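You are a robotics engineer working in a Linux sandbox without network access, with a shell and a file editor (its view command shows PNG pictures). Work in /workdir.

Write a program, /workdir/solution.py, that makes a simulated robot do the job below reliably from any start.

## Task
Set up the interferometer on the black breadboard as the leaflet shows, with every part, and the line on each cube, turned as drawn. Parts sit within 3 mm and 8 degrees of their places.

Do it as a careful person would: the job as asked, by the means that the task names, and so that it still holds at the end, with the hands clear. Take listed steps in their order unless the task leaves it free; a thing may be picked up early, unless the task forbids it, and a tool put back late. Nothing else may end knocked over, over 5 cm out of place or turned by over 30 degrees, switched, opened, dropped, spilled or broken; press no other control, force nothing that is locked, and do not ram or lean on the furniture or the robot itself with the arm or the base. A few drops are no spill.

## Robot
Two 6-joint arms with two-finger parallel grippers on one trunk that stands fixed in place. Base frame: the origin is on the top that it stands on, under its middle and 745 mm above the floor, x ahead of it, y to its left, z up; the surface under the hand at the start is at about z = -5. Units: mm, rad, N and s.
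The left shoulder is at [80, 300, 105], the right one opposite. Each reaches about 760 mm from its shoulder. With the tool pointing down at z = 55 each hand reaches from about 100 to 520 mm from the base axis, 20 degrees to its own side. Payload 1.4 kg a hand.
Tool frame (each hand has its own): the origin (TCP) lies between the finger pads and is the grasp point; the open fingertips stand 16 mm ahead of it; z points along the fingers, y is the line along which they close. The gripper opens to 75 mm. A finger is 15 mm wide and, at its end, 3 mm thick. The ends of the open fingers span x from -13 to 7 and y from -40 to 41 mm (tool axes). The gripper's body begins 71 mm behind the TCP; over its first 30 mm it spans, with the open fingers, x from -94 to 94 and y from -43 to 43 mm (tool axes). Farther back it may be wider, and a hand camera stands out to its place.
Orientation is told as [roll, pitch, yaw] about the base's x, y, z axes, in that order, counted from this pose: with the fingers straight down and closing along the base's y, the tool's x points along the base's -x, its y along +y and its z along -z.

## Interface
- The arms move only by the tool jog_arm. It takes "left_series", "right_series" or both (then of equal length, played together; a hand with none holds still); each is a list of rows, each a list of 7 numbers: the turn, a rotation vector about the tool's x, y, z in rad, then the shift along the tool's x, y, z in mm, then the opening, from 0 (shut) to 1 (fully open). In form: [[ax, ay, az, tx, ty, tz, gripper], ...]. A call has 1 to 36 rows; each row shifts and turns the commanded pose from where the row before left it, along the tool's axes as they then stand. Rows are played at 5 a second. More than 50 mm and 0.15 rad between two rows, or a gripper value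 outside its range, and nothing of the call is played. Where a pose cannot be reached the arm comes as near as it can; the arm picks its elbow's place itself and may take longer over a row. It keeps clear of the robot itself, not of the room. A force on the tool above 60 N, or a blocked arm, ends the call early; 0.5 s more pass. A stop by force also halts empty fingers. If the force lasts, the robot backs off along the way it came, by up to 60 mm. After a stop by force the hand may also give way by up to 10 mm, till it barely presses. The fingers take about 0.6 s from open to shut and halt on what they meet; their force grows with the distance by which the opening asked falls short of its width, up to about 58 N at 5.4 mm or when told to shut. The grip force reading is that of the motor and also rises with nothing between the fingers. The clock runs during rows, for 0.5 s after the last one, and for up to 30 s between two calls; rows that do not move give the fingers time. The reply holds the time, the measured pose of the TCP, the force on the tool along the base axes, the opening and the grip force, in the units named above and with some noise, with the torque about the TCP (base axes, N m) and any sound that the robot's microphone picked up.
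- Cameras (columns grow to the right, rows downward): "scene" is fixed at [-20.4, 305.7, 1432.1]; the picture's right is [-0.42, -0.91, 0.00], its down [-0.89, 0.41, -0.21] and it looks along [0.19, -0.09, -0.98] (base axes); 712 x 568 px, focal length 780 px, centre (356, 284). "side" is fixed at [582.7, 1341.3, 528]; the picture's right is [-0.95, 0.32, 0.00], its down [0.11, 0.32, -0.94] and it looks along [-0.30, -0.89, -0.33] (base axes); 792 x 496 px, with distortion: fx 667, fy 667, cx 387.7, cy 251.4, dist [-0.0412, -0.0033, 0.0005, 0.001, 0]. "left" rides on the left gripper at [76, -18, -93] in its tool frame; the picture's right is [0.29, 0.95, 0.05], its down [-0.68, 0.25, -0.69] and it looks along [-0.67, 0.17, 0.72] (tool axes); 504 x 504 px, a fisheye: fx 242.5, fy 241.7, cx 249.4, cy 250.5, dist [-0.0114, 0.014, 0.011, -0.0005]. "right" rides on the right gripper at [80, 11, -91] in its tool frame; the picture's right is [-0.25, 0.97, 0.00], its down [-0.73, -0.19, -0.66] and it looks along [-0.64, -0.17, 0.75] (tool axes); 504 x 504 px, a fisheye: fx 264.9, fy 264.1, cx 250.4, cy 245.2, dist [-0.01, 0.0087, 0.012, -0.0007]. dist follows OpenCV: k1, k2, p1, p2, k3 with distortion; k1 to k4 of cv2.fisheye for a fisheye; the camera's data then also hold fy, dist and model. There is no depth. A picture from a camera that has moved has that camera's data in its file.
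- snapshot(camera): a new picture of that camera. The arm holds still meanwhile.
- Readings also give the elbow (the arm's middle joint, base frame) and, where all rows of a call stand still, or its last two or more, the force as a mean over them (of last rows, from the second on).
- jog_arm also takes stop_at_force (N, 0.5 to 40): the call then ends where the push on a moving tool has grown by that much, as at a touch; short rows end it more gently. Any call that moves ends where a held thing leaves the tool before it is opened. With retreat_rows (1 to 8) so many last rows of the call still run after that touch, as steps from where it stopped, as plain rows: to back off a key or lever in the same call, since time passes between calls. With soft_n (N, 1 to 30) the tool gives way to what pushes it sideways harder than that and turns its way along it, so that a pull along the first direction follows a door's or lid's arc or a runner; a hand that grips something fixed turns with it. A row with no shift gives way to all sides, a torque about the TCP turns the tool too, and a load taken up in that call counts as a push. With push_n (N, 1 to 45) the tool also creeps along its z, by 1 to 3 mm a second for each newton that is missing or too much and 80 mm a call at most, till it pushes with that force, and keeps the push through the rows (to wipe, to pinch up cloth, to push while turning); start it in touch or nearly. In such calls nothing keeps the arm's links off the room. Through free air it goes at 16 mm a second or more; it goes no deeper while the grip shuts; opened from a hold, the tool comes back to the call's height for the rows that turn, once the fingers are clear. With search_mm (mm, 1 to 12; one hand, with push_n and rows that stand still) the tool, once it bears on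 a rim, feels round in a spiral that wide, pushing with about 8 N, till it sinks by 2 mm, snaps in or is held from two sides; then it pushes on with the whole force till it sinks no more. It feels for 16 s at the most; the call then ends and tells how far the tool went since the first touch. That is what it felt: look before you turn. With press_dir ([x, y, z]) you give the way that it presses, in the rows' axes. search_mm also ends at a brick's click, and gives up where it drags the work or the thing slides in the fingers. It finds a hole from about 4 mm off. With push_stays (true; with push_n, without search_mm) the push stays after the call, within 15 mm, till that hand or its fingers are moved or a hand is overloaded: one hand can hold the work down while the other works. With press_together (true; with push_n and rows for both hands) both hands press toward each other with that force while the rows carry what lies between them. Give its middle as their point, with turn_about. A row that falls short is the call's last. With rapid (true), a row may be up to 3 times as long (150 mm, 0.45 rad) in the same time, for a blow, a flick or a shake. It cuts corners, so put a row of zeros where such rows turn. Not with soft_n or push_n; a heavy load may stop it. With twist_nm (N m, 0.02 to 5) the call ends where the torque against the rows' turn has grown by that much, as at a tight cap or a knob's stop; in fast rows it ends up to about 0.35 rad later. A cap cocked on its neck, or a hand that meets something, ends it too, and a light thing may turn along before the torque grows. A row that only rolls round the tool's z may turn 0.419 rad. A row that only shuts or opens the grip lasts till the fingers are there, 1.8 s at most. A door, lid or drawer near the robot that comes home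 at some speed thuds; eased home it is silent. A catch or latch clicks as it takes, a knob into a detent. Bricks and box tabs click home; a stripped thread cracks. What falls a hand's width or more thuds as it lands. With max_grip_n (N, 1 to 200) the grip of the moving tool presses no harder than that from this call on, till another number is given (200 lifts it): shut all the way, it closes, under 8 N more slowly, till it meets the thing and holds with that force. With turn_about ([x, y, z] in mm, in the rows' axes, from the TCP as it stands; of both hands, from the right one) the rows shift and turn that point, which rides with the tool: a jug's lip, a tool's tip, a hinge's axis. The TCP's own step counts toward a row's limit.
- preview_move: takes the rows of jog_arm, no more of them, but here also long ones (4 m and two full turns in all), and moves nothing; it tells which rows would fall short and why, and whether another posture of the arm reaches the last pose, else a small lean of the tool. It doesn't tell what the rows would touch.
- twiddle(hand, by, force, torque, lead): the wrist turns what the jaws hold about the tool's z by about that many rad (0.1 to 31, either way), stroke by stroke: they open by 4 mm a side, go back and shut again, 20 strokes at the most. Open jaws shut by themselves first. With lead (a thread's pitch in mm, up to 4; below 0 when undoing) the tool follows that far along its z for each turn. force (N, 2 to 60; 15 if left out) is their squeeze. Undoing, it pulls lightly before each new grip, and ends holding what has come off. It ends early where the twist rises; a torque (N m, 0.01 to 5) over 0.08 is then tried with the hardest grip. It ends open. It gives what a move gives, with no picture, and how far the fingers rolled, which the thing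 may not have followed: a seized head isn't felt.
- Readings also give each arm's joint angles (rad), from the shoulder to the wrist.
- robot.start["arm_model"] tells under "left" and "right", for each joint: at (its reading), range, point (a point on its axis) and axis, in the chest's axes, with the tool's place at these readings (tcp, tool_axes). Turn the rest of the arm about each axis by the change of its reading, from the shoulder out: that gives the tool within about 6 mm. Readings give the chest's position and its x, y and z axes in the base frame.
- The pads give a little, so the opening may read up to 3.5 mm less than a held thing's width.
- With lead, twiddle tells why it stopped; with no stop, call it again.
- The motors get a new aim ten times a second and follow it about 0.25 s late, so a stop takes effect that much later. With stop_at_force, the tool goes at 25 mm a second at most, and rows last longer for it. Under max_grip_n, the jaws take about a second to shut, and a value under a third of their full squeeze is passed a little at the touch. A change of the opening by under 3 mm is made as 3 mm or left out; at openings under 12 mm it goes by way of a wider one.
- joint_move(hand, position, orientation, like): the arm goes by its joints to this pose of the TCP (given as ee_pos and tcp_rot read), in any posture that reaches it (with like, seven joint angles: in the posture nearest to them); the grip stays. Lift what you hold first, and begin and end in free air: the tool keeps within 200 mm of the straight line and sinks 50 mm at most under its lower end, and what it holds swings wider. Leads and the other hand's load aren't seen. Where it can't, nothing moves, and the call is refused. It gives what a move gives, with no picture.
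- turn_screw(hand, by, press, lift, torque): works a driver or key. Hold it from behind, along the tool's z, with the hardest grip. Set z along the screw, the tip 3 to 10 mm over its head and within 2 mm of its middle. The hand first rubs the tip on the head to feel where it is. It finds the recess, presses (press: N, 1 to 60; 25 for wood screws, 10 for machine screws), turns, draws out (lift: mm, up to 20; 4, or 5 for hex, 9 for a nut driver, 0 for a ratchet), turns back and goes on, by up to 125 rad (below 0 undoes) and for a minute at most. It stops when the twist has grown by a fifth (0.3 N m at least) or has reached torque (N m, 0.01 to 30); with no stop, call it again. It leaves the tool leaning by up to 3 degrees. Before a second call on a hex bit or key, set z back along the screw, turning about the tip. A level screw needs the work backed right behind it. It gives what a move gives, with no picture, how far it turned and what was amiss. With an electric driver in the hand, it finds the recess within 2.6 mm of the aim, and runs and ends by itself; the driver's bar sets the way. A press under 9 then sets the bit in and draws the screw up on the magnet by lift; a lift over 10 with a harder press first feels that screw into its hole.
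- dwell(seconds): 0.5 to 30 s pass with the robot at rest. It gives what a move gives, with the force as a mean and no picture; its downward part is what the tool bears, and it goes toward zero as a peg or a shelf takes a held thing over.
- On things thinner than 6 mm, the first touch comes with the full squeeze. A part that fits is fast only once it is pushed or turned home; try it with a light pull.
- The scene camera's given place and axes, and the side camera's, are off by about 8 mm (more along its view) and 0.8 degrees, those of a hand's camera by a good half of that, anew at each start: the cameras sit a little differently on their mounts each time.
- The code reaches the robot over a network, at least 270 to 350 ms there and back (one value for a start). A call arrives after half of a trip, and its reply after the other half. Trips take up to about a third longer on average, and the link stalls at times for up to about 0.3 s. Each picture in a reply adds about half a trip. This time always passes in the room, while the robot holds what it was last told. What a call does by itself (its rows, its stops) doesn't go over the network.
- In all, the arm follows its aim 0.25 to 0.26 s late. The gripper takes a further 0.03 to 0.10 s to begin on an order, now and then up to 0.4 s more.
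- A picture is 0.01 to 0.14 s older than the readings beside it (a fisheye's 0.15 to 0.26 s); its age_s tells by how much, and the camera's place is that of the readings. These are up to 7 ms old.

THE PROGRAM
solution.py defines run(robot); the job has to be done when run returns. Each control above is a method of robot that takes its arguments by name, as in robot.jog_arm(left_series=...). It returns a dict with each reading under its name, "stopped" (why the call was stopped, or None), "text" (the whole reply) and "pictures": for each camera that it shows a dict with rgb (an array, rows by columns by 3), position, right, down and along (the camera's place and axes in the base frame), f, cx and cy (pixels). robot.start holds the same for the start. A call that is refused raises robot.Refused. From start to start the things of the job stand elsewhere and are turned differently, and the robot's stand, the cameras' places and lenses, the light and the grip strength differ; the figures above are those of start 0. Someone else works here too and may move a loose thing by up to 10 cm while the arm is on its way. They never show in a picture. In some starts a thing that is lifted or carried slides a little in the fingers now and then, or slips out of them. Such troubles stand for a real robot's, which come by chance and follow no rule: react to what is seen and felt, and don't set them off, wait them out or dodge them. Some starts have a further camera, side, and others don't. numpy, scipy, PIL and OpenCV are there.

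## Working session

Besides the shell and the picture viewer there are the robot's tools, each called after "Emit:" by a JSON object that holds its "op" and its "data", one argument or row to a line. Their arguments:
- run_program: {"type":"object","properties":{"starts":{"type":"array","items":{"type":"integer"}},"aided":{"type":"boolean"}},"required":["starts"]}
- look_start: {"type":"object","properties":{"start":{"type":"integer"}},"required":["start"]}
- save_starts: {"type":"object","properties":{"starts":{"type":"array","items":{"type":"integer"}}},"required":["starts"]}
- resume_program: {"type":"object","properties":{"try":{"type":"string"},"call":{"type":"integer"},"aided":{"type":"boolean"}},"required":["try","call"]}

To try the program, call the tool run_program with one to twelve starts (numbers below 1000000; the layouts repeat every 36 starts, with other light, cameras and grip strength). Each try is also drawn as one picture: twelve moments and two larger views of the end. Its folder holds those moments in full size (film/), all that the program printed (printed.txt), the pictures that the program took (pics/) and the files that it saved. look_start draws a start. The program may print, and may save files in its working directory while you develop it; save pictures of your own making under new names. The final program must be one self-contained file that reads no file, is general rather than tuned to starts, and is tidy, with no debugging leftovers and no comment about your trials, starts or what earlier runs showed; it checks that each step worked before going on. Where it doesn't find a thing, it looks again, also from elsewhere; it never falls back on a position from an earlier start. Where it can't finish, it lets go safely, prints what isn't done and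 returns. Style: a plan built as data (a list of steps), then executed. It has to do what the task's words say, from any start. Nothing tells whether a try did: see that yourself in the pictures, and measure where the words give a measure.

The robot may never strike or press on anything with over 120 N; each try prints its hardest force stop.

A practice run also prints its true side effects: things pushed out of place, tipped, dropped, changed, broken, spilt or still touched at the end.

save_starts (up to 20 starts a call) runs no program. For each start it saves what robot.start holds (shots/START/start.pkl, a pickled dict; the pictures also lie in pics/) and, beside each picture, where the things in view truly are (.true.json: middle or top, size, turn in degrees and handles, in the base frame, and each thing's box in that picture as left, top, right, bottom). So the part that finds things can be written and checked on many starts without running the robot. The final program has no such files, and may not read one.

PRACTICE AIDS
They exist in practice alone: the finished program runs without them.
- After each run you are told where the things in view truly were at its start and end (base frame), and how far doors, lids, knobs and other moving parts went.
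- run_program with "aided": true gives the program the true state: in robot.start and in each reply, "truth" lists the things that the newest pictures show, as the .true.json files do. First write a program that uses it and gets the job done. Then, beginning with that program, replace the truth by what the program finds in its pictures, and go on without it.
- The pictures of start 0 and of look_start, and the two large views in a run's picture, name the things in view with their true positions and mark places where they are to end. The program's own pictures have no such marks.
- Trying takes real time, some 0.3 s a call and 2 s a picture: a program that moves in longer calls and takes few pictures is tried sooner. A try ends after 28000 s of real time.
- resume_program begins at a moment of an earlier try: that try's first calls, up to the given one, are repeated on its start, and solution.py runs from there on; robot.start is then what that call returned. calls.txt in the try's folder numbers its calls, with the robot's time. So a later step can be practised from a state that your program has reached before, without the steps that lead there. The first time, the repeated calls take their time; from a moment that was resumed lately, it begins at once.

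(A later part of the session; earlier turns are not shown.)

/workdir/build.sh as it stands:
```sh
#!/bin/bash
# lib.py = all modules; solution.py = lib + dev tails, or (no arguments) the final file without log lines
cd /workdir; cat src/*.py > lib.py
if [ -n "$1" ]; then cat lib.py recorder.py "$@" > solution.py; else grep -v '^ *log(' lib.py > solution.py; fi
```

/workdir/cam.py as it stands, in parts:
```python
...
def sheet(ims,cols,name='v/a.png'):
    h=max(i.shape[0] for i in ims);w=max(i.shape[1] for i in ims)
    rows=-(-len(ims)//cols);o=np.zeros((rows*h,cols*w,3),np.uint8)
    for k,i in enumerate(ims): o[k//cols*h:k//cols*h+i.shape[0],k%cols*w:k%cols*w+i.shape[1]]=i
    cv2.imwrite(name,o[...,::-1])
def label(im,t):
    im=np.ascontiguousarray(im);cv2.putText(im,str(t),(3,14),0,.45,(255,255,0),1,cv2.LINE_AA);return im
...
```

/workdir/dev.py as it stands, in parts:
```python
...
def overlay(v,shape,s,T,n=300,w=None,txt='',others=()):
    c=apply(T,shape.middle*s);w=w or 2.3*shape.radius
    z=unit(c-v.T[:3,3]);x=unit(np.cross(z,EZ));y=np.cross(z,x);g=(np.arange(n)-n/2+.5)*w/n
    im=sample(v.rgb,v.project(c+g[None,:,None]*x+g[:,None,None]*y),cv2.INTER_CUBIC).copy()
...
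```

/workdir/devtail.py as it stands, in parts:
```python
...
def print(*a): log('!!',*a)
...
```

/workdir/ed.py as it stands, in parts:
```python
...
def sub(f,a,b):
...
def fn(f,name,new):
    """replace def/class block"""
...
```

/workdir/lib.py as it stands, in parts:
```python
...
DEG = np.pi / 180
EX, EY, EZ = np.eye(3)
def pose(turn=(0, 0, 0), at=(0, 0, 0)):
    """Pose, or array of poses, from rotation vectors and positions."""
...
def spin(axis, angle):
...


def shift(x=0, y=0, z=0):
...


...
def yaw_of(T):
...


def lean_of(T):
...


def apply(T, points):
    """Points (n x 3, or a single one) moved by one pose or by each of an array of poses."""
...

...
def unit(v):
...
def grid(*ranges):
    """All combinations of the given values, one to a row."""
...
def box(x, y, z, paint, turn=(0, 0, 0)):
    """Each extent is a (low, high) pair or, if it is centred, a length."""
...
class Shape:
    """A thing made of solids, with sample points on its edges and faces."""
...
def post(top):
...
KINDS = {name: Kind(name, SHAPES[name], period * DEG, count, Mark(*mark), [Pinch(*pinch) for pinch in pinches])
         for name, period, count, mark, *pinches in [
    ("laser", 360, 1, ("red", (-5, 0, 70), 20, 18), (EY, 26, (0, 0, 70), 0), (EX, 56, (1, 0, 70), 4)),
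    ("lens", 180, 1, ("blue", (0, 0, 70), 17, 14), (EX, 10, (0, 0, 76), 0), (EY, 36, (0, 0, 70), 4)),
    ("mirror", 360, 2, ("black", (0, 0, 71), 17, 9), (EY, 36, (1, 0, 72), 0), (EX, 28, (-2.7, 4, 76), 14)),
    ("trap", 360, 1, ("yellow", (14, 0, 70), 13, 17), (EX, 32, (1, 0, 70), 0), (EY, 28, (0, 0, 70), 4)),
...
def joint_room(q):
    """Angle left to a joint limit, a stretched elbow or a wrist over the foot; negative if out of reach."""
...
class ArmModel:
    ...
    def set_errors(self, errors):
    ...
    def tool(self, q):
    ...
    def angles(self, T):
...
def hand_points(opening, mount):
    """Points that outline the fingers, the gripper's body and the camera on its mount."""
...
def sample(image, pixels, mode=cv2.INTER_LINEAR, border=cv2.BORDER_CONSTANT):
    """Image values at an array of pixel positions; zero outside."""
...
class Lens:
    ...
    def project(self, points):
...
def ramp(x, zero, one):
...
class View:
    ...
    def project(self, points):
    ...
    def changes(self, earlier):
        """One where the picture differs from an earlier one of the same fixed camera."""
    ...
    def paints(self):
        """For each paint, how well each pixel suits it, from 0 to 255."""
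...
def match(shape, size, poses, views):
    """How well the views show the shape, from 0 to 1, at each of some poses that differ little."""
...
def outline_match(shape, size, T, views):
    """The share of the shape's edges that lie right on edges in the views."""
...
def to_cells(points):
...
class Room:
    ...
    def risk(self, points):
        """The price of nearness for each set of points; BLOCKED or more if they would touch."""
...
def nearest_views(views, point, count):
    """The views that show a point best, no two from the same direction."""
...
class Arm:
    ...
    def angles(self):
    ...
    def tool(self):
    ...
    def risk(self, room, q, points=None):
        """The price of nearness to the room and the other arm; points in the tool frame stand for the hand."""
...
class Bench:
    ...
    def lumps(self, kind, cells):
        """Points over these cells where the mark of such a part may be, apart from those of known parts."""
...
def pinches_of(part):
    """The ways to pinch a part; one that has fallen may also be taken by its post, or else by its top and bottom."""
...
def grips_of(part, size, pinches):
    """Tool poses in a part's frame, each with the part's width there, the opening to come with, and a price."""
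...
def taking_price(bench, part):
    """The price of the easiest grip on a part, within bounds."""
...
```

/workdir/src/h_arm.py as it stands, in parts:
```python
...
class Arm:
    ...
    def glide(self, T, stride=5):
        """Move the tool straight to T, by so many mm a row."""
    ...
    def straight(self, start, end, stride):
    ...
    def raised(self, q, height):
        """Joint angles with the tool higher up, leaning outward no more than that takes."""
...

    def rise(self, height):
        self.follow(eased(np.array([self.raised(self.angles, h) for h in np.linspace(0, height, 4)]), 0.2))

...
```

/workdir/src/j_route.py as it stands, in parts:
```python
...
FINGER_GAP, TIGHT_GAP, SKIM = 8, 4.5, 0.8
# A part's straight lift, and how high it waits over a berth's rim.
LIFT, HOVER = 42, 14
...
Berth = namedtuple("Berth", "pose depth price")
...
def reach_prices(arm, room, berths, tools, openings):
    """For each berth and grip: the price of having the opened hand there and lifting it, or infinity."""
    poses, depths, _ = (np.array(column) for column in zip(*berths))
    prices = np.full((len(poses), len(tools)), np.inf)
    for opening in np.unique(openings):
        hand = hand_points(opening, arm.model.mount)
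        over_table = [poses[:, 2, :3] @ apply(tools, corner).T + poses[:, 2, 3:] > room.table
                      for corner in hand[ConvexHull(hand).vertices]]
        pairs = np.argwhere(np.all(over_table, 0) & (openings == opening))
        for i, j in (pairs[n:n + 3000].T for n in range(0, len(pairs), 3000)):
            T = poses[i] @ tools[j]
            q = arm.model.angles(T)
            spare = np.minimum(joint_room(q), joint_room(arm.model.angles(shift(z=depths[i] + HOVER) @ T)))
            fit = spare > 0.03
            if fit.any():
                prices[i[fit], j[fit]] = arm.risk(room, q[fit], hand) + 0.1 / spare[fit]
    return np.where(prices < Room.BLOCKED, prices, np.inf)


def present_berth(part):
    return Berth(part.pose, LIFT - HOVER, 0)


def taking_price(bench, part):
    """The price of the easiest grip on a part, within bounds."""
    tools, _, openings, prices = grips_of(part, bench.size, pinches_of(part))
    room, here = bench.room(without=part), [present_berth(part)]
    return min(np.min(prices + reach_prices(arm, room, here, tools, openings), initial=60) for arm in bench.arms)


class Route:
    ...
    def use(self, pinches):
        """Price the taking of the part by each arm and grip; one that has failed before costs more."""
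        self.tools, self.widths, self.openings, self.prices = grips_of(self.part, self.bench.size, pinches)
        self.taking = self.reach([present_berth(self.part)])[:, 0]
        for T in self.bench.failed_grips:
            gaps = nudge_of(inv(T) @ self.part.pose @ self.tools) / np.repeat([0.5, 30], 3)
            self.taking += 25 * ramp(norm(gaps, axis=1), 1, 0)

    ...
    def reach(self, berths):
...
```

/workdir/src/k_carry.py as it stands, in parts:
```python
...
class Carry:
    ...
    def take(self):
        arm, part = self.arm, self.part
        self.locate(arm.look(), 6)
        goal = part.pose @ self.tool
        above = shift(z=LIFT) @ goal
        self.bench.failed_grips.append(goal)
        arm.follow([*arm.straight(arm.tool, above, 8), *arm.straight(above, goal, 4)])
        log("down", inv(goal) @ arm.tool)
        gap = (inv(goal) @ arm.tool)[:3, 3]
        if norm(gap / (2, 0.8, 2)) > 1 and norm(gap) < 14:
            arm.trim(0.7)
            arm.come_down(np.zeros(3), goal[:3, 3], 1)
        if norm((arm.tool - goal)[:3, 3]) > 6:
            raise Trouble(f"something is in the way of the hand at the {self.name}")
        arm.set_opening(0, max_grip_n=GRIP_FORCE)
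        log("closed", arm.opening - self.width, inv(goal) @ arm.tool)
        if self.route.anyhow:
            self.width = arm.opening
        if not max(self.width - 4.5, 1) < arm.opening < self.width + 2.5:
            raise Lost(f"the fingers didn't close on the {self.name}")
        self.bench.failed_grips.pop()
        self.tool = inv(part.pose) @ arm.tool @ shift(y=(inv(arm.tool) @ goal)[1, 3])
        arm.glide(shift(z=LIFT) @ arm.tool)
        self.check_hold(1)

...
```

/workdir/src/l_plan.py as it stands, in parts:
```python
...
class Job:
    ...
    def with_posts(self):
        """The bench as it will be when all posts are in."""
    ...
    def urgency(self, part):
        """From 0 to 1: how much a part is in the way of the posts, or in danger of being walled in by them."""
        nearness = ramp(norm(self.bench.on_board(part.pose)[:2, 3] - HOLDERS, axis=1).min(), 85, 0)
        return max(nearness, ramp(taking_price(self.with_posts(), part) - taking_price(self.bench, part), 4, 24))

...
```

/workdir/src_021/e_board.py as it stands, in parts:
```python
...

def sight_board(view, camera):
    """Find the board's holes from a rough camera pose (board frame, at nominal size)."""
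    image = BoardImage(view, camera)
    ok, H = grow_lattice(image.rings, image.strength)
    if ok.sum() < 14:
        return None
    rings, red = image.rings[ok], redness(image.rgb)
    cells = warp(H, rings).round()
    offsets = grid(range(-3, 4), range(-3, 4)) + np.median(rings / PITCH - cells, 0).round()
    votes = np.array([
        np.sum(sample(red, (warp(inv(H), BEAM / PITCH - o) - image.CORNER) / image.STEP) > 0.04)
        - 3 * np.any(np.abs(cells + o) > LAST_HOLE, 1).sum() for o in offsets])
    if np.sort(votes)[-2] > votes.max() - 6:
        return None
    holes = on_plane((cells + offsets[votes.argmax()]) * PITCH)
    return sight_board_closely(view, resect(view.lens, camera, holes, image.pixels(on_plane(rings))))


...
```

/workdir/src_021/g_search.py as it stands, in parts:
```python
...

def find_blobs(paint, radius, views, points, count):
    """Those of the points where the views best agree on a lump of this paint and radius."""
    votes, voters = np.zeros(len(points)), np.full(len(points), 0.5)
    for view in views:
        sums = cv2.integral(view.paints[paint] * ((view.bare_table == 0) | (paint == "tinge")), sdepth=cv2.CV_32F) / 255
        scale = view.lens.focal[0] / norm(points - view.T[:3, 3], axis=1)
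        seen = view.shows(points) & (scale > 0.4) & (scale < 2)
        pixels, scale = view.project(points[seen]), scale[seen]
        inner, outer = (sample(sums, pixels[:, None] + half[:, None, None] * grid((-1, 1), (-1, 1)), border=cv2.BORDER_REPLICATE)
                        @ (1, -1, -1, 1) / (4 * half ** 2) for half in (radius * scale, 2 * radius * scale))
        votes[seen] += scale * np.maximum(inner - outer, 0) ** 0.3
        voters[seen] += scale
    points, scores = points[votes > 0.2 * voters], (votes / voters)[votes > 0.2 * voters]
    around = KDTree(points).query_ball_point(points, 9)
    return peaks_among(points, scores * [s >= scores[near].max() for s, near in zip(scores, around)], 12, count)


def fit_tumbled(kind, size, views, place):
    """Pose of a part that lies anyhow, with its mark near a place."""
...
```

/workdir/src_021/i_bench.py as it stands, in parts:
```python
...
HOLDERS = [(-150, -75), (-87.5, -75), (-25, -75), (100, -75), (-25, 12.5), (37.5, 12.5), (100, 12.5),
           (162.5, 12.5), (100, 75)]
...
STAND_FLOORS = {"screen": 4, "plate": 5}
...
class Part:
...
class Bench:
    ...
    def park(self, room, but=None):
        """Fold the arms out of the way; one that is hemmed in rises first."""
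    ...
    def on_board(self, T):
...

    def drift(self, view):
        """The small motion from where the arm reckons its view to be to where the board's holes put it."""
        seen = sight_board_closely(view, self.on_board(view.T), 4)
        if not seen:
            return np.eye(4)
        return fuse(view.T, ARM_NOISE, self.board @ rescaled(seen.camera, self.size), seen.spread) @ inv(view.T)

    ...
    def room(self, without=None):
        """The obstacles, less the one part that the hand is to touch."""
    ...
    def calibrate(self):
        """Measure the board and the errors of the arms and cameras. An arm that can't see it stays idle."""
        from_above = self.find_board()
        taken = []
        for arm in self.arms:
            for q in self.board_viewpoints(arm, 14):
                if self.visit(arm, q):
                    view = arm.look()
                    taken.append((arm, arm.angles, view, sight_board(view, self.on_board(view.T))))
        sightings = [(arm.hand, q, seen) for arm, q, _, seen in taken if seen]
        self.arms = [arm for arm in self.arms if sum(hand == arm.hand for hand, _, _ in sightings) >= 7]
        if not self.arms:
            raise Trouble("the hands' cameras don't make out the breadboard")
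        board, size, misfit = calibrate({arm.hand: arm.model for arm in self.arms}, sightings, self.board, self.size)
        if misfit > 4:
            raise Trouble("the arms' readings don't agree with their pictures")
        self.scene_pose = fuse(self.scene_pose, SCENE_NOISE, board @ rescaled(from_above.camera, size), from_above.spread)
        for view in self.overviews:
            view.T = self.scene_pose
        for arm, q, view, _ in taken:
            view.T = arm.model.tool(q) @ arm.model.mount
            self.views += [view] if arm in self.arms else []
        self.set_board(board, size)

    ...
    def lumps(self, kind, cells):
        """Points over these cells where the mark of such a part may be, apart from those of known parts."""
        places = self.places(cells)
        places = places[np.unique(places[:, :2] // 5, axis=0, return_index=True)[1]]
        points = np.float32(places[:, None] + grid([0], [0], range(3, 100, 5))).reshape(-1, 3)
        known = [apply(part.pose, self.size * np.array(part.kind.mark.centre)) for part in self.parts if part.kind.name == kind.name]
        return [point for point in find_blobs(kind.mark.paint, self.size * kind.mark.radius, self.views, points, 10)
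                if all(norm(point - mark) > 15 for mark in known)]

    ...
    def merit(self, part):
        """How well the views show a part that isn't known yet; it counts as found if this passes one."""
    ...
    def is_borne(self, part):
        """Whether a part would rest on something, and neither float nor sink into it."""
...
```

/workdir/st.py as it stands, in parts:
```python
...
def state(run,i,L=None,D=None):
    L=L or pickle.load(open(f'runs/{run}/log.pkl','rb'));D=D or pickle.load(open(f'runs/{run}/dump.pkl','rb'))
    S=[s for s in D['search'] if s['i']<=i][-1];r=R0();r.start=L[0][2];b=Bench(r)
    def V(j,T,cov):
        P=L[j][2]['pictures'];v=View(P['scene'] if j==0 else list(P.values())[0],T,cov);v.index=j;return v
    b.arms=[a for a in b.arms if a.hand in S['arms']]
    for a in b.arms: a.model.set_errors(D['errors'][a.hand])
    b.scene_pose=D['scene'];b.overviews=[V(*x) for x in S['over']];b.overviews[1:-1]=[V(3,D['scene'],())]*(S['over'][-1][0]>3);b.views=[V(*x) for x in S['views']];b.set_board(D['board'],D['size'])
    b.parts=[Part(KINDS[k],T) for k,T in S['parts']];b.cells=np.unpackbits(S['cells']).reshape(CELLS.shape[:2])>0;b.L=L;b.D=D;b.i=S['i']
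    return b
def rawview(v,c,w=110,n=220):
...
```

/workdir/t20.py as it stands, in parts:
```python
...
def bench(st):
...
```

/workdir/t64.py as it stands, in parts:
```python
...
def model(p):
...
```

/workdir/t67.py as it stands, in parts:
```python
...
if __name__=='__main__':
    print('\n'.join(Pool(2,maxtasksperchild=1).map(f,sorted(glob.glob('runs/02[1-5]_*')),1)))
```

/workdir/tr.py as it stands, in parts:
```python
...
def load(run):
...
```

View /workdir/v/a.png

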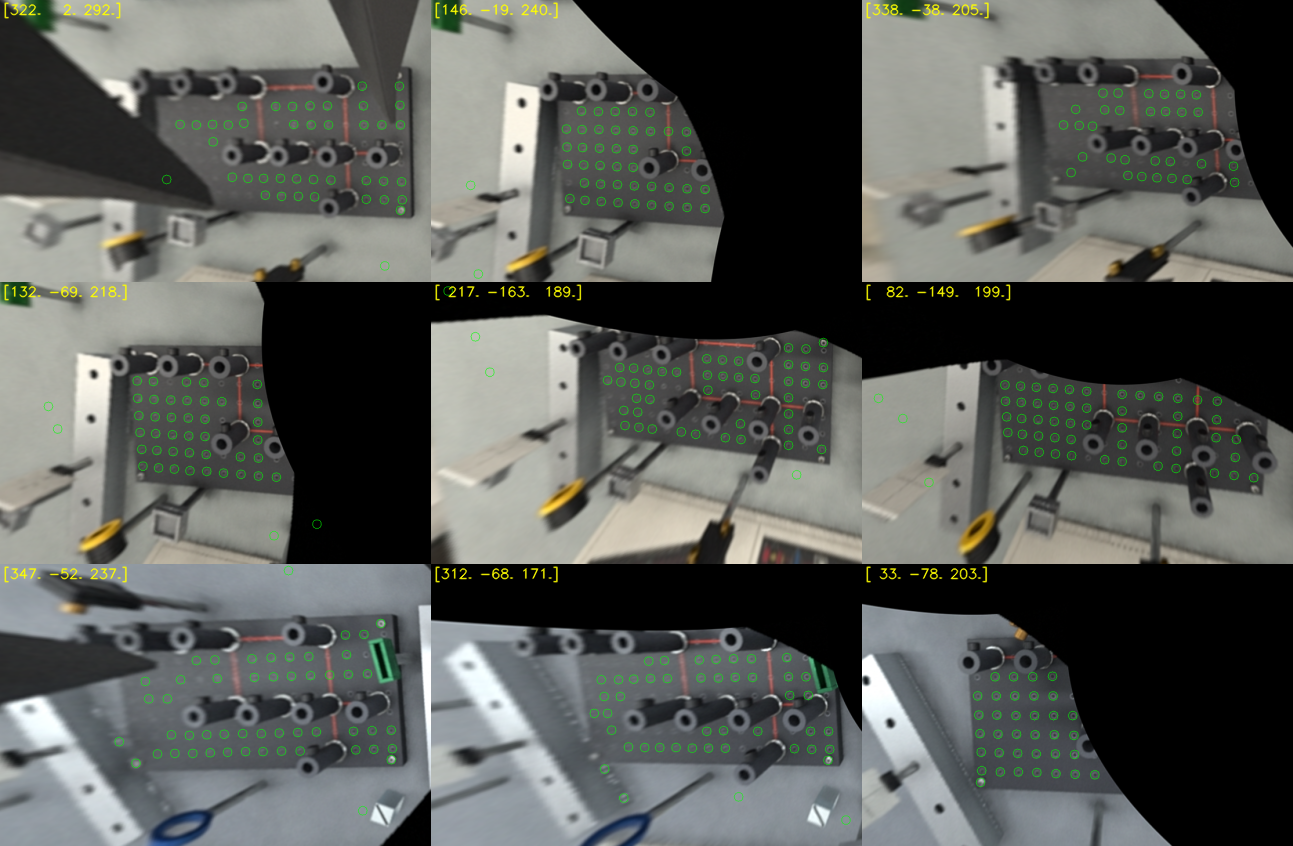

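```bash
cd /workdir && cat > /tmp/e.py <<'E'
from ed import *
sub('e_board.py','''def sight_board(view, camera):
    """Find the board's holes from a rough camera pose (board frame, at nominal size)."""
''','''def sight_board(view, camera):
    """Find the board's holes from a rough camera pose (board frame, at nominal size)."""
    tilts = pose(grid((0, -4 * DEG, 4 * DEG), (0, -4 * DEG, 4 * DEG), [0]))
    return next(filter(None, (number_holes(view, camera @ tilt) for tilt in tilts)), None)


def number_holes(view, camera):
    """The same, from a pose that is good to a few degrees; the red lines tell which hole is which."""
''')
sub('i_bench.py','''        sightings = [(arm.hand, q, seen) for arm, q, _, seen in taken if seen]
        self.arms = [arm for arm in self.arms if sum(hand == arm.hand for hand, _, _ in sightings) >= 7]''','''        self.park(self.blind_room)
        sightings = [(arm.hand, q, seen) for arm, q, _, seen in taken if seen]
        self.arms = [arm for arm in self.arms if sum(hand == arm.hand for hand, _, _ in sightings) >= 6]''')
E
PYTHONPATH=. python3 /tmp/e.py && ./build.sh devtail.py && sed -i "s#sorted(glob.glob('runs/02\[1-5\]_\*'))#sorted(glob.glob(sys.argv[1]))#" t67.py && OMP_NUM_THREADS=1 python3 t67.py 'runs/025_*'; grep -E 'admit mirror|confirm mirror' runs/025_start52/log.txt | head -5; cat > t69.py <<'E'
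from st import *
b=state('025_start52',511)
for p in b.parts:
    if p.kind.name=='mirror' and p.pose[0,3]<50:
        print(b.i,p.pose[:3,3],yaw_of(p.pose)/DEG,taking_price(b,p));room=b.room(without=p);arm=b.arms[1]
        tools,w,op,pr=grips_of(p,b.size,pinches_of(p));T=p.pose@tools;q=arm.model.angles(T);sp=np.minimum(joint_room(q),joint_room(arm.model.angles(shift(z=42)@T)))
        ok=np.nonzero(sp>0)[0];risk=np.array([arm.risk(room,q[i],hand_points(op[i],arm.model.mount)) for i in ok])
        for j in np.argsort(risk)[:14]:
            i=ok[j];P=apply(arm.model.tool(q[i]),hand_points(op[i],arm.model.mount));h=sample(room.maps,to_cells(P),cv2.INTER_NEAREST)[:,0];bad=P[:,2]-room.table<h
            print(w[i].round(),(q[i]/DEG).round(),sp[i].round(2),risk[j].round(),P[bad][:2].round().tolist())
E
OMP_NUM_THREADS=1 python3 t69.py
```

```text
025_start46 11/14 x30 x44 x40 | 13/14 x31
025_start49 12/14 x34 x32 | 14/14 
025_start52 13/14 x35 | 11/14 x25 x18 x35
025_start53 13/14 x36 | 13/14 x34
155 admit mirror 2.68 0.00 [444.6 -299.7 48.7] 0.00 0.00 1.00
155 admit mirror 1.49 0.00 [17.8 -393.6 48.7] 0.00 0.00 1.00
511 confirm mirror [4.7 1.6 3.0] [0.0 0.0 -44.8 -25.0 12.7 3.9]
511 confirm mirror [5.5 1.9 2.0] [0.0 0.0 110.3 350.0 -243.3 -12.9]
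531 confirm mirror [5.1 1.4 4.0] [0.0 0.0 108.0 349.8 -243.0 -12.9]
289 [  20.33 -392.88    5.7 ] 15.114431083242295 60.0
35.0 [-135.  -27.   48.   78.    4.   31.] 0.0 3.0 []
35.0 [-131.  -32.   49.   77.    1.   35.] 0.02 4.0 []
35.0 [-126.  -37.   51.   77.   -3.   40.] 0.04 1010.0 [[30.0, -338.0, 128.0]]
35.0 [-126.  -37.   49.   78.   -3.   40.] 0.02 1011.0 [[30.0, -338.0, 134.0]]
28.0 [-107.  -31.   48.   78.    1.  -30.] 0.02 1020.0 [[30.0, -302.0, 150.0]]
28.0 [-111.  -37.   48.   78.    4.  -34.] 0.02 1021.0 [[28.0, -294.0, 147.0]]
28.0 [-111.  -37.   50.   77.    4.  -34.] 0.04 1444.0 [[26.0, -279.0, 156.0], [28.0, -295.0, 141.0]]
28.0 [-117.  -42.   49.   79.    8.  -40.] 0.02 1762.0 [[23.0, -270.0, 155.0], [26.0, -287.0, 142.0]]
35.0 [-119.  -42.   52.   77.   -8.   46.] 0.05 2030.0 [[36.0, -342.0, 141.0], [33.0, -340.0, 118.0]]
28.0 [-116.  -42.   50.   78.    8.  -40.] 0.04 2030.0 [[24.0, -271.0, 150.0], [27.0, -288.0, 137.0]]
35.0 [-119.  -42.   51.   78.   -8.   47.] 0.02 2034.0 [[37.0, -342.0, 147.0], [34.0, -340.0, 124.0]]
28.0 [-116.  -42.   51.   76.    8.  -39.] 0.06 2034.0 [[24.0, -272.0, 144.0], [27.0, -289.0, 131.0]]
35.0 [-118.  -42.   49.   79.   -8.   47.] 0.0 2269.0 [[38.0, -342.0, 152.0], [34.0, -342.0, 124.0]]
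35.0 [-111.  -45.   53.   77.  -14.   54.] 0.03 2488.0 [[42.0, -340.0, 138.0], [34.0, -344.0, 107.0]]
```

```bash
cd /workdir && cat > t70.py <<'E'
from t20 import *
import lib,glob
def tp(b,part,depth,least):
    tools,_,op,pr=grips_of(part,b.size,pinches_of(part));room=b.room(without=part);best=60
    for arm in b.arms:
        T=part.pose@tools;q=arm.model.angles(T);sp=np.minimum(joint_room(q),joint_room(arm.model.angles(shift(z=depth)@T)))
        for o in np.unique(op):
            m=(sp>least)&(op==o)
            if m.any(): best=min(best,(arm.risk(room,q[m],hand_points(o,arm.model.mount))+pr[m]+.1/sp[m]).min())
    return best
E=[pickle.load(open(d,'rb'))['errors'] for d in sorted(glob.glob('runs/02[1-5]_*/dump.pkl'))];E=[e for e in E if len(e)==2]
def g(st):
    b=bench(st);rng=np.random.default_rng(st);P0=[p.pose for p in b.parts];out={}
    for n in range(8):
        e=E[rng.integers(len(E))];R=spin(EZ,rng.normal()*1.8*DEG)
        for a in b.arms: a.model.set_errors(e[a.hand])
        for a in b.arms: a.model.base=R@a.model.base
        for i,p in enumerate(b.parts):
            r=min(norm((p.pose-a.foot)[:2,3]) for a in b.arms)
            if r<170 or r>560 or norm(p.pose[:2,3])<130: out.setdefault((p.kind.name,tuple(p.pose[:2,3].round().tolist())),[]).append([tp(b,p,42,.03),tp(b,p,42,.005),tp(b,p,18,.005)])
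    return [f'{st} {k} '+' | '.join(' '.join(f'{x:.0f}' for x in c) for c in np.array(v).T) for k,v in out.items() if np.max(v)>14]
if __name__=='__main__':
    print(np.std([e[h] for e in E for h in e],0)[5:11]/DEG)
    print('\n'.join(sum(Pool(2).map(g,[s for s in range(36) if s!=1],1),[])))
E
OMP_NUM_THREADS=1 python3 t70.py
```

```text
[1.27 0.32 0.45 2.37 1.11 1.94]
35 ('platform', (630.0, 233.0)) 60 60 60 60 60 60 60 60 | 60 60 60 60 60 60 60 60 | 60 60 60 60 60 60 60 60
```

```bash
cd /workdir && cat > t69.py <<'E'
from st import *
from t70 import tp
b=state('025_start52',511)
for p in b.parts:
    if p.kind.name=='mirror' and p.pose[0,3]<50:
        T=p.pose;u=unit((b.arms[1].foot-T)[:3,3]*(1,1,0))
        for d in (-10,0,5,10,15):
            p.pose=pose(at=u*d)@T;print(d,[round(tp(b,p,*a)) for a in ((42,.03),(42,.005),(28,.005),(18,.005))])
E
OMP_NUM_THREADS=1 python3 t69.py
```

```text
-10 [4, 4, 3, 3]
0 [60, 8, 5, 5]
5 [60, 60, 8, 5]
10 [60, 60, 12, 7]
15 [60, 60, 35, 10]
```

```bash
cd /workdir && cat > /tmp/e.py <<'E'
from ed import *
sub('j_route.py','''def present_berth(part):
    return Berth(part.pose, LIFT - HOVER, 0)
''','''def present_berth(bench, part):
    """Where a part is now; out of a stand or a holder, its whole lift has to be straight."""
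    sunk = not part.fallen and (part.kind.name in STAND_FLOORS or bench.holder_gap(part) < 10)
    return Berth(part.pose, sunk * (LIFT - HOVER), 0)
''')
sub('j_route.py','[present_berth(part)]','[present_berth(bench, part)]')
sub('j_route.py','[present_berth(self.part)]','[present_berth(self.bench, self.part)]')
sub('j_route.py','spare > 0.03','spare > 0.008')
sub('j_route.py',"# A part's straight lift, and","# How high a part is lifted, and")
sub('k_carry.py','present_berth(self.part)','present_berth(self.bench, self.part)')
sub('k_carry.py','above = shift(z=LIFT) @ goal','above = arm.lifted(goal, LIFT)')
sub('k_carry.py','arm.glide(shift(z=LIFT) @ arm.tool)','arm.glide(arm.lifted(arm.tool, LIFT))')
sub('h_arm.py','''    def rise(self, height):''','''    def lifted(self, T, height):
        """A tool pose higher up: straight above, unless that is out of reach."""
        above = shift(z=height) @ T
        if joint_room(self.model.angles(above)) > -0.02:
            return above
        return self.model.tool(self.raised(self.model.angles(T), height))

    def rise(self, height):''')
sub('i_bench.py','''    def drift(self, view):''','''    def holder_gap(self, part):
        return norm(self.on_board(part.pose)[:2, 3] - HOLDERS, axis=1).min()

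    def drift(self, view):''')
sub('l_plan.py','''        nearness = ramp(norm(self.bench.on_board(part.pose)[:2, 3] - HOLDERS, axis=1).min(), 85, 0)
        return max(nearness, ramp(taking_price(self.with_posts(), part) - taking_price(self.bench, part), 4, 24))''','''        harder = taking_price(self.with_posts(), part) - taking_price(self.bench, part)
        return max(ramp(self.bench.holder_gap(part), 85, 0), ramp(harder, 4, 24))''')
E
PYTHONPATH=. python3 /tmp/e.py && ./build.sh devtail.py; grep -E 'admit platform' runs/025_start49/log.txt | awk '$4>0.9' | head -8;  sed -n '/^362 ==/,/^373 /p;/^1289 ==/,/^1299 !!/p;/^1459 ==/,/^1468 !!/p' runs/025_start49/log.txt | grep -vE 'confirm|admit' | cut -c1-120 | awk '$1<380 || $1>1288' | head -18; OMP_NUM_THREADS=1 python3 vw.py 025_start49:$(seq -s, 1290 1295),$(seq -s, 1460 1465),$(seq -s, 1619 1624),$(seq -s, 1686 1692)
```

```text
173 admit platform 2.39 0.00 [411.9 489.1 23.6] 0.00 0.00 1.00
173 admit platform 1.74 0.00 [397.7 281.4 23.6] 0.00 0.00 1.00
421 admit platform 1.28 0.98 [232.3 -30.3 12.1] 17.20 0.00 0.00
488 admit platform 1.45 0.00 [412.4 488.1 23.6] 0.00 1.00 1.00
488 admit platform 1.45 0.00 [412.4 488.1 23.6] 0.00 1.00 1.00
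937 admit platform 1.60 0.98 [307.4 108.9 34.7] 0.00 1.00 1.00
937 admit platform 2.57 0.81 [536.2 -49.1 9.1] 119.21 0.00 0.00
937 admit platform 2.21 0.96 [536.4 -88.0 13.4] 121.48 0.00 0.00
362 == platform left 5.36 32.37 -24.00 54.54 [397.8 280.9 -5.9]
365 look 2.18 [0.0 0.0 -0.2 -0.3 0.0 -0.4]
366 down [0.1 0.0 -0.1 -0.9 -0.7 -0.7]
368 closed -0.97 [0.0 0.1 -0.3 0.5 0.7 0.6]
372 !! Setback: the left arm was stopped: stopped in row 10 (left hand): the held thing left the tool; the commanded pos
1289 == platform left 39.85 11.10 -114.00 30.04 [299.2 103.7 72.5]
1289 == platform left 39.85 11.10 -114.00 30.04 [299.2 103.7 72.5]
1292 look 1.97 [3.8 -0.1 0.5 0.5 3.0 -1.3]
1292 look 1.97 [3.8 -0.1 0.5 0.5 3.0 -1.3]
1293 down [-0.7 -1.3 -1.0 -3.7 -4.2 7.9]
1293 down [-0.7 -1.3 -1.0 -3.7 -4.2 7.9]
1296 closed -11.10 [-1.8 -1.8 -2.9 0.3 -0.4 1.9]
1296 closed -11.10 [-1.8 -1.8 -2.9 0.3 -0.4 1.9]
1299 !! Setback: the fingers didn't close on the platform.
1299 !! Setback: the fingers didn't close on the platform.
1434 == screen left 22.40 44.39 -18.00 68.49 [306.5 51.6 9.6]
1439 look 2.31 [0.0 0.0 0.2 0.1 0.4 -0.0]
1440 down [0.4 0.9 -0.2 3.8 -2.6 3.6]
```

View /workdir/v/a.png

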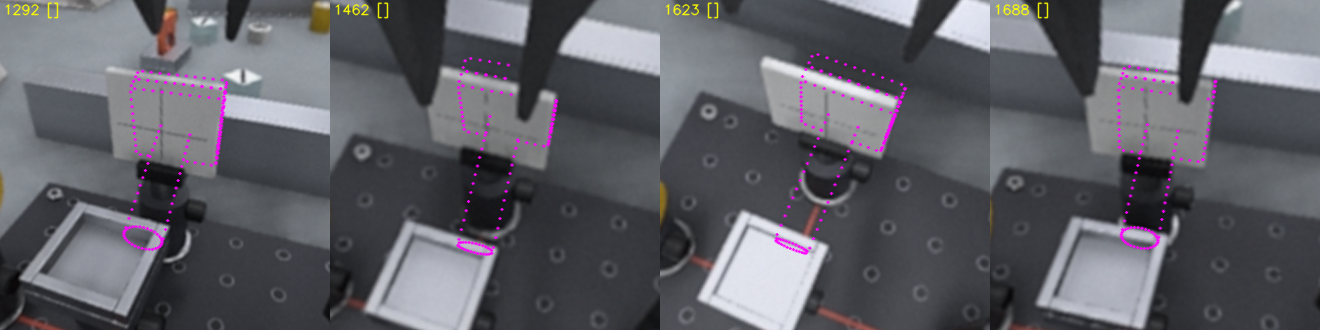

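```bash
cd /workdir && cat > t71.py <<'E'
# views of a place at a search; what lumps are found
from st import *
import sys,lib
run,i=sys.argv[1].split(':');c=np.array(eval(sys.argv[2]),float);kind=KINDS[sys.argv[3]]
D=pickle.load(open(f'runs/{run}/dump.pkl','rb'));print([s['i'] for s in D['search']][:12])
b=state(run,int(i),D=D);print(b.i,len(b.views),b.cells[tuple(to_cells(c)[::-1].round().astype(int))]);print(np.round(b.lumps(kind,b.cells)).tolist())
V=nearest_views(b.views,c,5)+[b.overviews[1],b.overviews[-1]];ims=[];im2=[]
for v in V:
    px=rawview(v,c,130,180);ims.append(cam.label(sample(v.rgb,px,cv2.INTER_CUBIC).copy(),str(v.index)));im2.append(np.dstack([sample(v.paints[kind.mark.paint]*(v.bare_table==0),px)]*3))
im2[-2]=np.uint8(np.dstack([255*sample(V[-1].changes(V[-2]),px)]*3))
cam.sheet(ims+im2,len(V))
E
OMP_NUM_THREADS=1 python3 t71.py 025_start49:421 '(382,275,15)' platform
```

```text
[254, 421, 488, 937, 1004, 1066, 1141, 1185, 1289, 1336, 1530, 1685]
421 11 True
[[305.0, -35.0, 42.0], [480.0, 215.0, 25.0], [300.0, -262.0, 12.0], [242.0, -35.0, 42.0], [295.0, -255.0, 22.0], [485.0, 200.0, 21.0], [465.0, 255.0, 37.0], [455.0, 310.0, 47.0], [22.0, 700.0, 92.0], [485.0, 335.0, 52.0]]
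```

View /workdir/v/a.png

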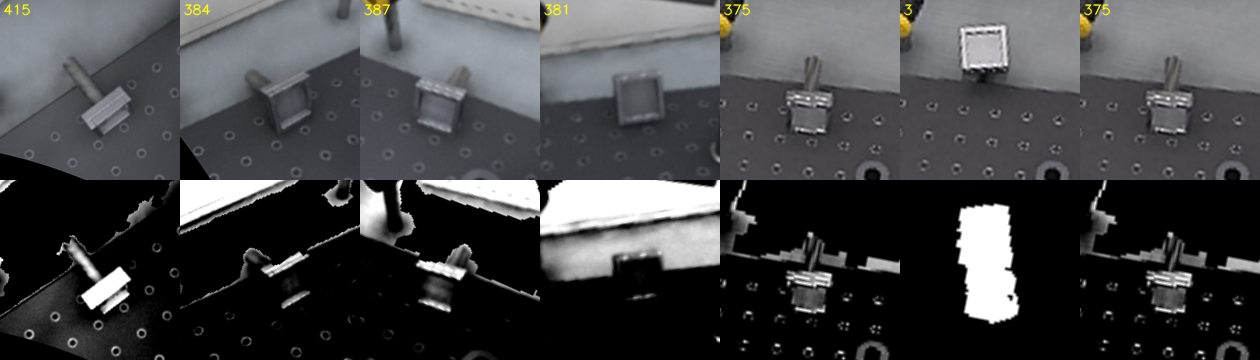

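```bash
cd /workdir; sed -n '1,/^def refine/p' src/f_match.py; sed -n '/^def best_matches/,/^def fit_near/p' src/g_search.py
```

```text
# ---------------------------------------------------------------- fitting shapes to pictures

def visible_features(shape, size, T, view, coarseness=0.03):
    """What the view sees of the shape at T: edge points, their normals in the picture, skin by paint."""
    eye = apply(inv(T), view.T[:3, 3]) / size
    mesh = coarseness * 1.5 ** np.round(np.log(norm(eye)) / np.log(1.5))
    points, along, skin = shape.seen_from(*mesh * np.round(eye / mesh))
    points = apply(T, points * size)
    step = unit(view.project(points + 0.5 * along @ T[:3, :3].T) - view.project(points))
    return points, np.c_[-step[:, 1], step[:, 0]], {paint: apply(T, p * size) for paint, p in skin.items()}


def doubled(normals):
    return np.stack([normals[..., 0] ** 2 - normals[..., 1] ** 2, 2 * normals[..., 0] * normals[..., 1]], -1)


def paint_shares(skin, view):
    """Each telling paint with its share of the verdict."""
    weights = {paint: len(points) ** 0.3 for paint, points in skin.items() if paint in view.paints}
    return [(paint, weight / sum(weights.values())) for paint, weight in weights.items()]


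def verdict(edge, paint):
    return np.maximum(edge + 0.15, 0) / 1.15 * (0.1 + 0.9 * paint ** 1.5)


def match(shape, size, poses, views):
    """How well the views show the shape, from 0 to 1, at each of some poses that differ little."""
    poses = poses.reshape(-1, 4, 4)
    middle = poses[norm(poses - poses.mean(0), axis=(1, 2)).argmin()]
    total, weight = np.zeros(len(poses)), np.zeros(len(poses))
    for view in views:
        points, normals, skin = visible_features(shape, size, middle, view, 0.12)
        if len(points) < 5:
            continue
        to_camera = np.float32(inv(view.T) @ poses @ inv(middle))

        def pixels(p):
            return view.lens.project(np.float32(p) @ np.swapaxes(to_camera[:, :3, :3], 1, 2) + to_camera[:, None, :3, 3])

        at = pixels(points)
        shown = sample(view.valid, at).mean(1)
        edge = np.sum(sample(view.edges, at) * doubled(normals), 2).mean(1) / (shown + 0.02)
        paint, known = 0.01, 0.02
        for name, share in paint_shares(skin, view):
            at = pixels(skin[name])
            paint += share * sample(view.paints[name], at).mean(1) / 255
            known += share * sample(view.valid, at).mean(1)
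        total += shown * verdict(edge, paint / known)
        weight += shown
    return total / np.maximum(weight, 0.3)


def outline_match(shape, size, T, views):
    """The share of the shape's edges that lie right on edges in the views."""
    hits, count = 0, 5
    for view in views:
        points, normals, _ = visible_features(shape, size, T, view)
        found, weight = nearest_edges(view, points, normals, 2)
        hits += weight @ np.exp(-np.sum((found - view.project(points)) ** 2, 1))
        count += view.shows(points).sum()
    return hits / count


def nearest_edges(view, points, normals, reach):
    """Look along each normal for the picture's edge: its pixel, and a weight from 0 to 1."""
    steps = np.arange(-reach - 0.5, reach + 0.6, 0.5)
    start = view.project(points)
    line = start[:, None] + normals[:, None] * steps[:, None]
    across = doubled(normals)[:, None]
    strength = np.sqrt(np.maximum(np.sum(sample(view.tensor(), line, cv2.INTER_CUBIC)[..., :2] * across, 2), 0))
    clear = np.sum(sample(view.edges, line) * across, 2)[:, 1:-1]
    peak = (strength[:, 1:-1] >= strength[:, :-2]) & (strength[:, 1:-1] > strength[:, 2:])
    merit = peak * np.maximum(clear, 0) * strength[:, 1:-1] ** 0.3 * np.exp(-(steps[1:-1] / reach) ** 2)
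    rows, best = np.arange(len(points)), merit.argmax(1)
    fine = np.clip(peak_offset(*[strength[rows, best + k] for k in range(3)]), -0.5, 0.5)
    weight = (merit[rows, best] > 0) * ramp(clear[rows, best], 0.15, 0.8)
    return start + normals * (steps[best + 1] + 0.5 * fine)[:, None], weight


def refine(shape, size, T, views, freedom, frame=None, reaches=(4, 3, 2, 2, 1.5, 1.5)):
def best_matches(kind, size, views, turns, places, count=1):
    """The best (score, pose) pairs among the given turns, each at the best of the places."""
    found = []
    for turn in turns:
        poses = pose(at=places) @ turn
        scores = match(kind.shape, size, poses, views)
        found.append((scores.max(), poses[scores.argmax()]))
    return sorted(found, key=lambda entry: -entry[0])[:count]


def patch_round(place, reach, step):
    steps = np.arange(-round(reach / step), round(reach / step) + 1) * step
    offsets = grid(steps, steps, [0])
    return place + offsets[norm(offsets, axis=1) < reach + step / 2]


def fit_resting(kind, size, views, turns, place, reach):
    """Pose of a part that rests within reach of a place, in about one of these turns."""
    fits = [refine(kind.shape, size, T, views, (0, 0, 0.2, 4, 4, 0), pose(at=place), (3, 2, 1.5))
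            for _, T in best_matches(kind, size, views, turns, patch_round(place, reach, 2), 3 + len(turns) // 25)]
    return max(fits, key=lambda fit: match(kind.shape, size, fit, views)[0])


def fit_near(kind, size, views, T, reach):
```

```bash
cd /workdir && cat > /tmp/e.py <<'E'
from ed import *
sub('g_search.py','''def find_blobs(paint, radius, views, points, count):
    """Those of the points where the views best agree on a lump of this paint and radius."""''','''def find_blobs(paint, radius, views, points, odds, count):
    """Those of the points where, given some odds for each, the views best agree on a lump of this paint and radius."""''')
sub('g_search.py','''    points, scores = points[votes > 0.2 * voters], (votes / voters)[votes > 0.2 * voters]
''','''    scores = votes / voters + odds
    points, scores = points[scores > 0.2], scores[scores > 0.2]
''')
sub('i_bench.py','''        return [point for point in find_blobs(kind.mark.paint, self.size * kind.mark.radius, self.views, points, 10)
                if all(norm(point - mark) > 15 for mark in known)]''','''        overview = self.overviews[-1]
        odds = sample(cv2.GaussianBlur(self.unexplained() * (overview.bare_table == 0), (0, 0), 4), overview.project(points))
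        odds *= 0.4 * ramp(points[:, 2] - self.table, 70, 30)
        return [point for point in find_blobs(kind.mark.paint, self.size * kind.mark.radius, self.views, points, odds, 10)
                if all(norm(point - mark) > 15 for mark in known)]''')
fn('i_bench.py','novelty','''    def unexplained(self):
        """One where the overview is no longer as it was at first, and shows no known part."""
        overview = self.overviews[-1]
        known = np.zeros_like(overview.bare_table)
        for part in self.parts:
            for outline in part.kind.shape.outlines:
                cv2.fillConvexPoly(known, cv2.convexHull(np.int32(overview.project(apply(part.pose, self.size * outline)))), 1)
        return overview.changes(self.overviews[1]) * (cv2.dilate(known, np.ones((5, 5))) == 0)

    def novelty(self, part):
        """The share of a part that lies where the overview has changed unaccountably."""
        skin = apply(part.pose, self.size * part.kind.shape.skin)
        return sample(self.unexplained(), self.overviews[-1].project(skin)).mean()
''')
E
PYTHONPATH=. python3 /tmp/e.py && ./build.sh devtail.py; sed -n '/def unexplained/,/def overlap/p' src/i_bench.py | head -18; OMP_NUM_THREADS=1 python3 t71.py 025_start49:421 '(382,275,15)' platform; cat > t72.py <<'E'
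from st import *
import sys
run,i=sys.argv[1].split(':');b=state(run,int(i));kind=KINDS[sys.argv[3]];ims=[]
for c in np.array(eval(sys.argv[2]),float):
  V=nearest_views(b.views,c,4)
  for k in (kind,kind._replace(shape=Shape(post(52), box(34.4, 34.4, (51.2, 57.3), "dull"),box(34.4, 34.4, (57.3, 63), "dull"), box(27, 27, (57.3, 63), None)))):
    t=time.time();T=fit_tumbled(k,b.size,V,c);p=Part(kind,T)
    print(round(time.time()-t),apply(T,b.size*np.array(kind.mark.centre)),round(lean_of(T)/DEG),'merit %.2f nov %.2f'%(b.merit(p),b.novelty(p)),b.is_borne(p),np.array([[match(x.shape,b.size,T,[v])[0] for v in V] for x in (k,)]),np.array([outline_match(kind.shape,b.size,T,[v]) for v in V]))
    ims+=[overlay(v,kind.shape,b.size,T,150) for v in V]
cam.sheet(ims,8)
E
OMP_NUM_THREADS=1 python3 t72.py 025_start49:421 '[(368,275,20)]' platform
```

```text
    def unexplained(self):
        """One where the overview is no longer as it was at first, and shows no known part."""
        overview = self.overviews[-1]
        known = np.zeros_like(overview.bare_table)
        for part in self.parts:
            for outline in part.kind.shape.outlines:
                cv2.fillConvexPoly(known, cv2.convexHull(np.int32(overview.project(apply(part.pose, self.size * outline)))), 1)
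        return overview.changes(self.overviews[1]) * (cv2.dilate(known, np.ones((5, 5))) == 0)

    def novelty(self, part):
        """The share of a part that lies where the overview has changed unaccountably."""
        skin = apply(part.pose, self.size * part.kind.shape.skin)
        return sample(self.unexplained(), self.overviews[-1].project(skin)).mean()

    def merit(self, part):
        """How well the views show a part that isn't known yet; it counts as found if this passes one."""
        views = self.views_of(part, 5)
        faint = part.fallen and part.kind.name == "cube"
[254, 421, 488, 937, 1004, 1066, 1141, 1185, 1289, 1336, 1530, 1685]
421 11 True
[[242.0, -40.0, 27.0], [270.0, -40.0, 32.0], [365.0, 275.0, 24.0], [380.0, 280.0, 24.0], [365.0, 270.0, 39.0], [210.0, 30.0, 9.0], [290.0, -260.0, -3.0], [285.0, -250.0, 12.0], [195.0, -190.0, 22.0], [395.0, 275.0, -3.0]]
4 [359.44 273.66  24.5 ] 69 merit 1.42 nov 0.97 True [[0.3  0.12 0.17 0.08]] [0.55 0.42 0.32 0.4 ]
4 [359.37 273.56  23.07] 70 merit 1.78 nov 0.97 True [[0.29 0.27 0.24 0.25]] [0.54 0.4  0.31 0.31]
```

View /workdir/v/a.png

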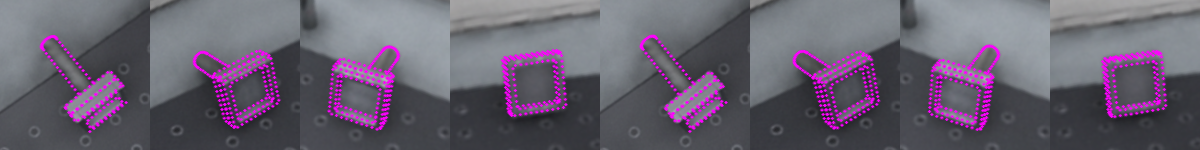

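```bash
cd /workdir && (OMP_NUM_THREADS=1 python3 t56.py 019_start4:737 024_start42:500 024_start40:433 023_start38:377 025_start52:663 > /tmp/a.txt 2>&1 &  OMP_NUM_THREADS=1 python3 t56.py 021_start30:347 025_start52:289 025_start49:421 025_start49:1289 021_start8:182 > /tmp/b.txt 2>&1; wait); cat /tmp/a.txt /tmp/b.txt | grep -v '^\['
```

```text
-- 019_start4 737 ['cube']
admit cube 2.04 0.57 [ 131.83 -192.26   12.05] 90.0 0.0 1.0
20.07108974456787
-- 024_start42 500 ['platform']
admit platform 2.23 0.94 [272.2    0.91   9.39] 77.66 0.0 1.0
admit platform 0.74 0.0 [272.44   1.04   9.38] 77.64 1.0 1.0
58.775274991989136
-- 024_start40 433 ['laser']
admit laser 4.81 1.0 [107.81 -15.45  11.89] 90.0 0.0 1.0
14.824715614318848
-- 023_start38 377 ['plate holder']
admit plate holder 5.64 1.0 [ 84.77 115.81   1.05] 88.39 0.0 1.0
7.39415168762207
-- 025_start52 289 ['trap']
admit trap 5.88 0.92 [310.24 349.83  15.23] 82.46 0.0 1.0
11.203090190887451
Traceback (most recent call last):
  File "/workdir/t56.py", line 9, in <module>
    run,i=a.split(':');b=state(run,int(i));print('--',run,b.i,[k.name for k in b.missing()]);n=len(b.parts);t=time.time()
                         ~~~~~^^^^^^^^^^^^
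  File "/workdir/st.py", line 7, in state
    S=[s for s in D['search'] if s['i']<=i][-1];r=R0();r.start=L[0][2];b=Bench(r)
      ~~~~~~~~~~~~~~~~~~~~~~~~~~~~~~~~~~~~~^^^^
IndexError: list index out of range
```

```bash
cd /workdir && (OMP_NUM_THREADS=1 python3 t56.py 025_start49:421 021_start8:182 > /tmp/a.txt 2>&1 &  OMP_NUM_THREADS=1 python3 t56.py  025_start49:1289 > /tmp/b.txt 2>&1; wait); cat /tmp/a.txt /tmp/b.txt | grep -v '^\['; cat droptail.py
```

```text
-- 025_start49 421 ['platform']
admit platform 1.67 0.97 [382.56 274.21  13.18] 71.09 0.0 1.0
admit platform 1.19 1.0 [232.31 -46.06  55.26] 157.36 0.0 1.0
49.92853283882141
-- 021_start8 182 ['trap']
admit trap 2.02 0.0 [432.46 231.83  23.43] 58.07 0.0 1.0
115.0865888595581
-- 025_start49 1289 ['platform']
admit platform 0.73 0.22 [  77.27 -356.71   23.59] 0.0 0.0 0.0
admit platform 0.6 0.99 [ 110.72 -375.46   23.59] 0.0 0.0 1.0
admit platform 1.18 0.66 [520.96 -71.93  16.26] 79.51 0.0 0.0
admit platform 1.05 0.7 [526.34  27.52  17.67] 114.81 0.0 0.0
admit platform 1.0 0.97 [355.85 431.86  46.27] 153.43 0.0 1.0
admit platform 0.99 0.67 [511.82 115.53  22.44] 131.64 0.0 0.0
admit platform 0.75 0.5 [ 532.6  -119.14   30.87] 101.96 0.0 0.0
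admit platform 0.67 0.61 [525.8  -44.63  25.79] 132.08 0.0 0.0
admit platform 0.62 1.0 [ 235.1  -322.41    8.26] 71.91 0.0 1.0
63.93663787841797

_deliver=Carry.deliver;DROPS=[None]
def deliver(s):
    if DROPS[0] is None:
        rng=np.random.default_rng(int(1e4*s.size)+SALT);DROPS[0]=list(rng.choice(list(KINDS),NDROP,replace=False)) if not FIXED else list(FIXED)
        log('!! drops',*DROPS[0])
    if s.name in DROPS[0]:
        DROPS[0].remove(s.name);a=s.arm;a.rise(30);a.asked_opening=s.grip.opening
        a.follow(eased(np.array([a.angles,a.raised(a.angles,60)]),.3));log('!! DROPPED',s.name)
        raise Lost('dropped for a test')
    _deliver(s)
Carry.deliver=deliver
SALT,NDROP,FIXED=0,3,None
```

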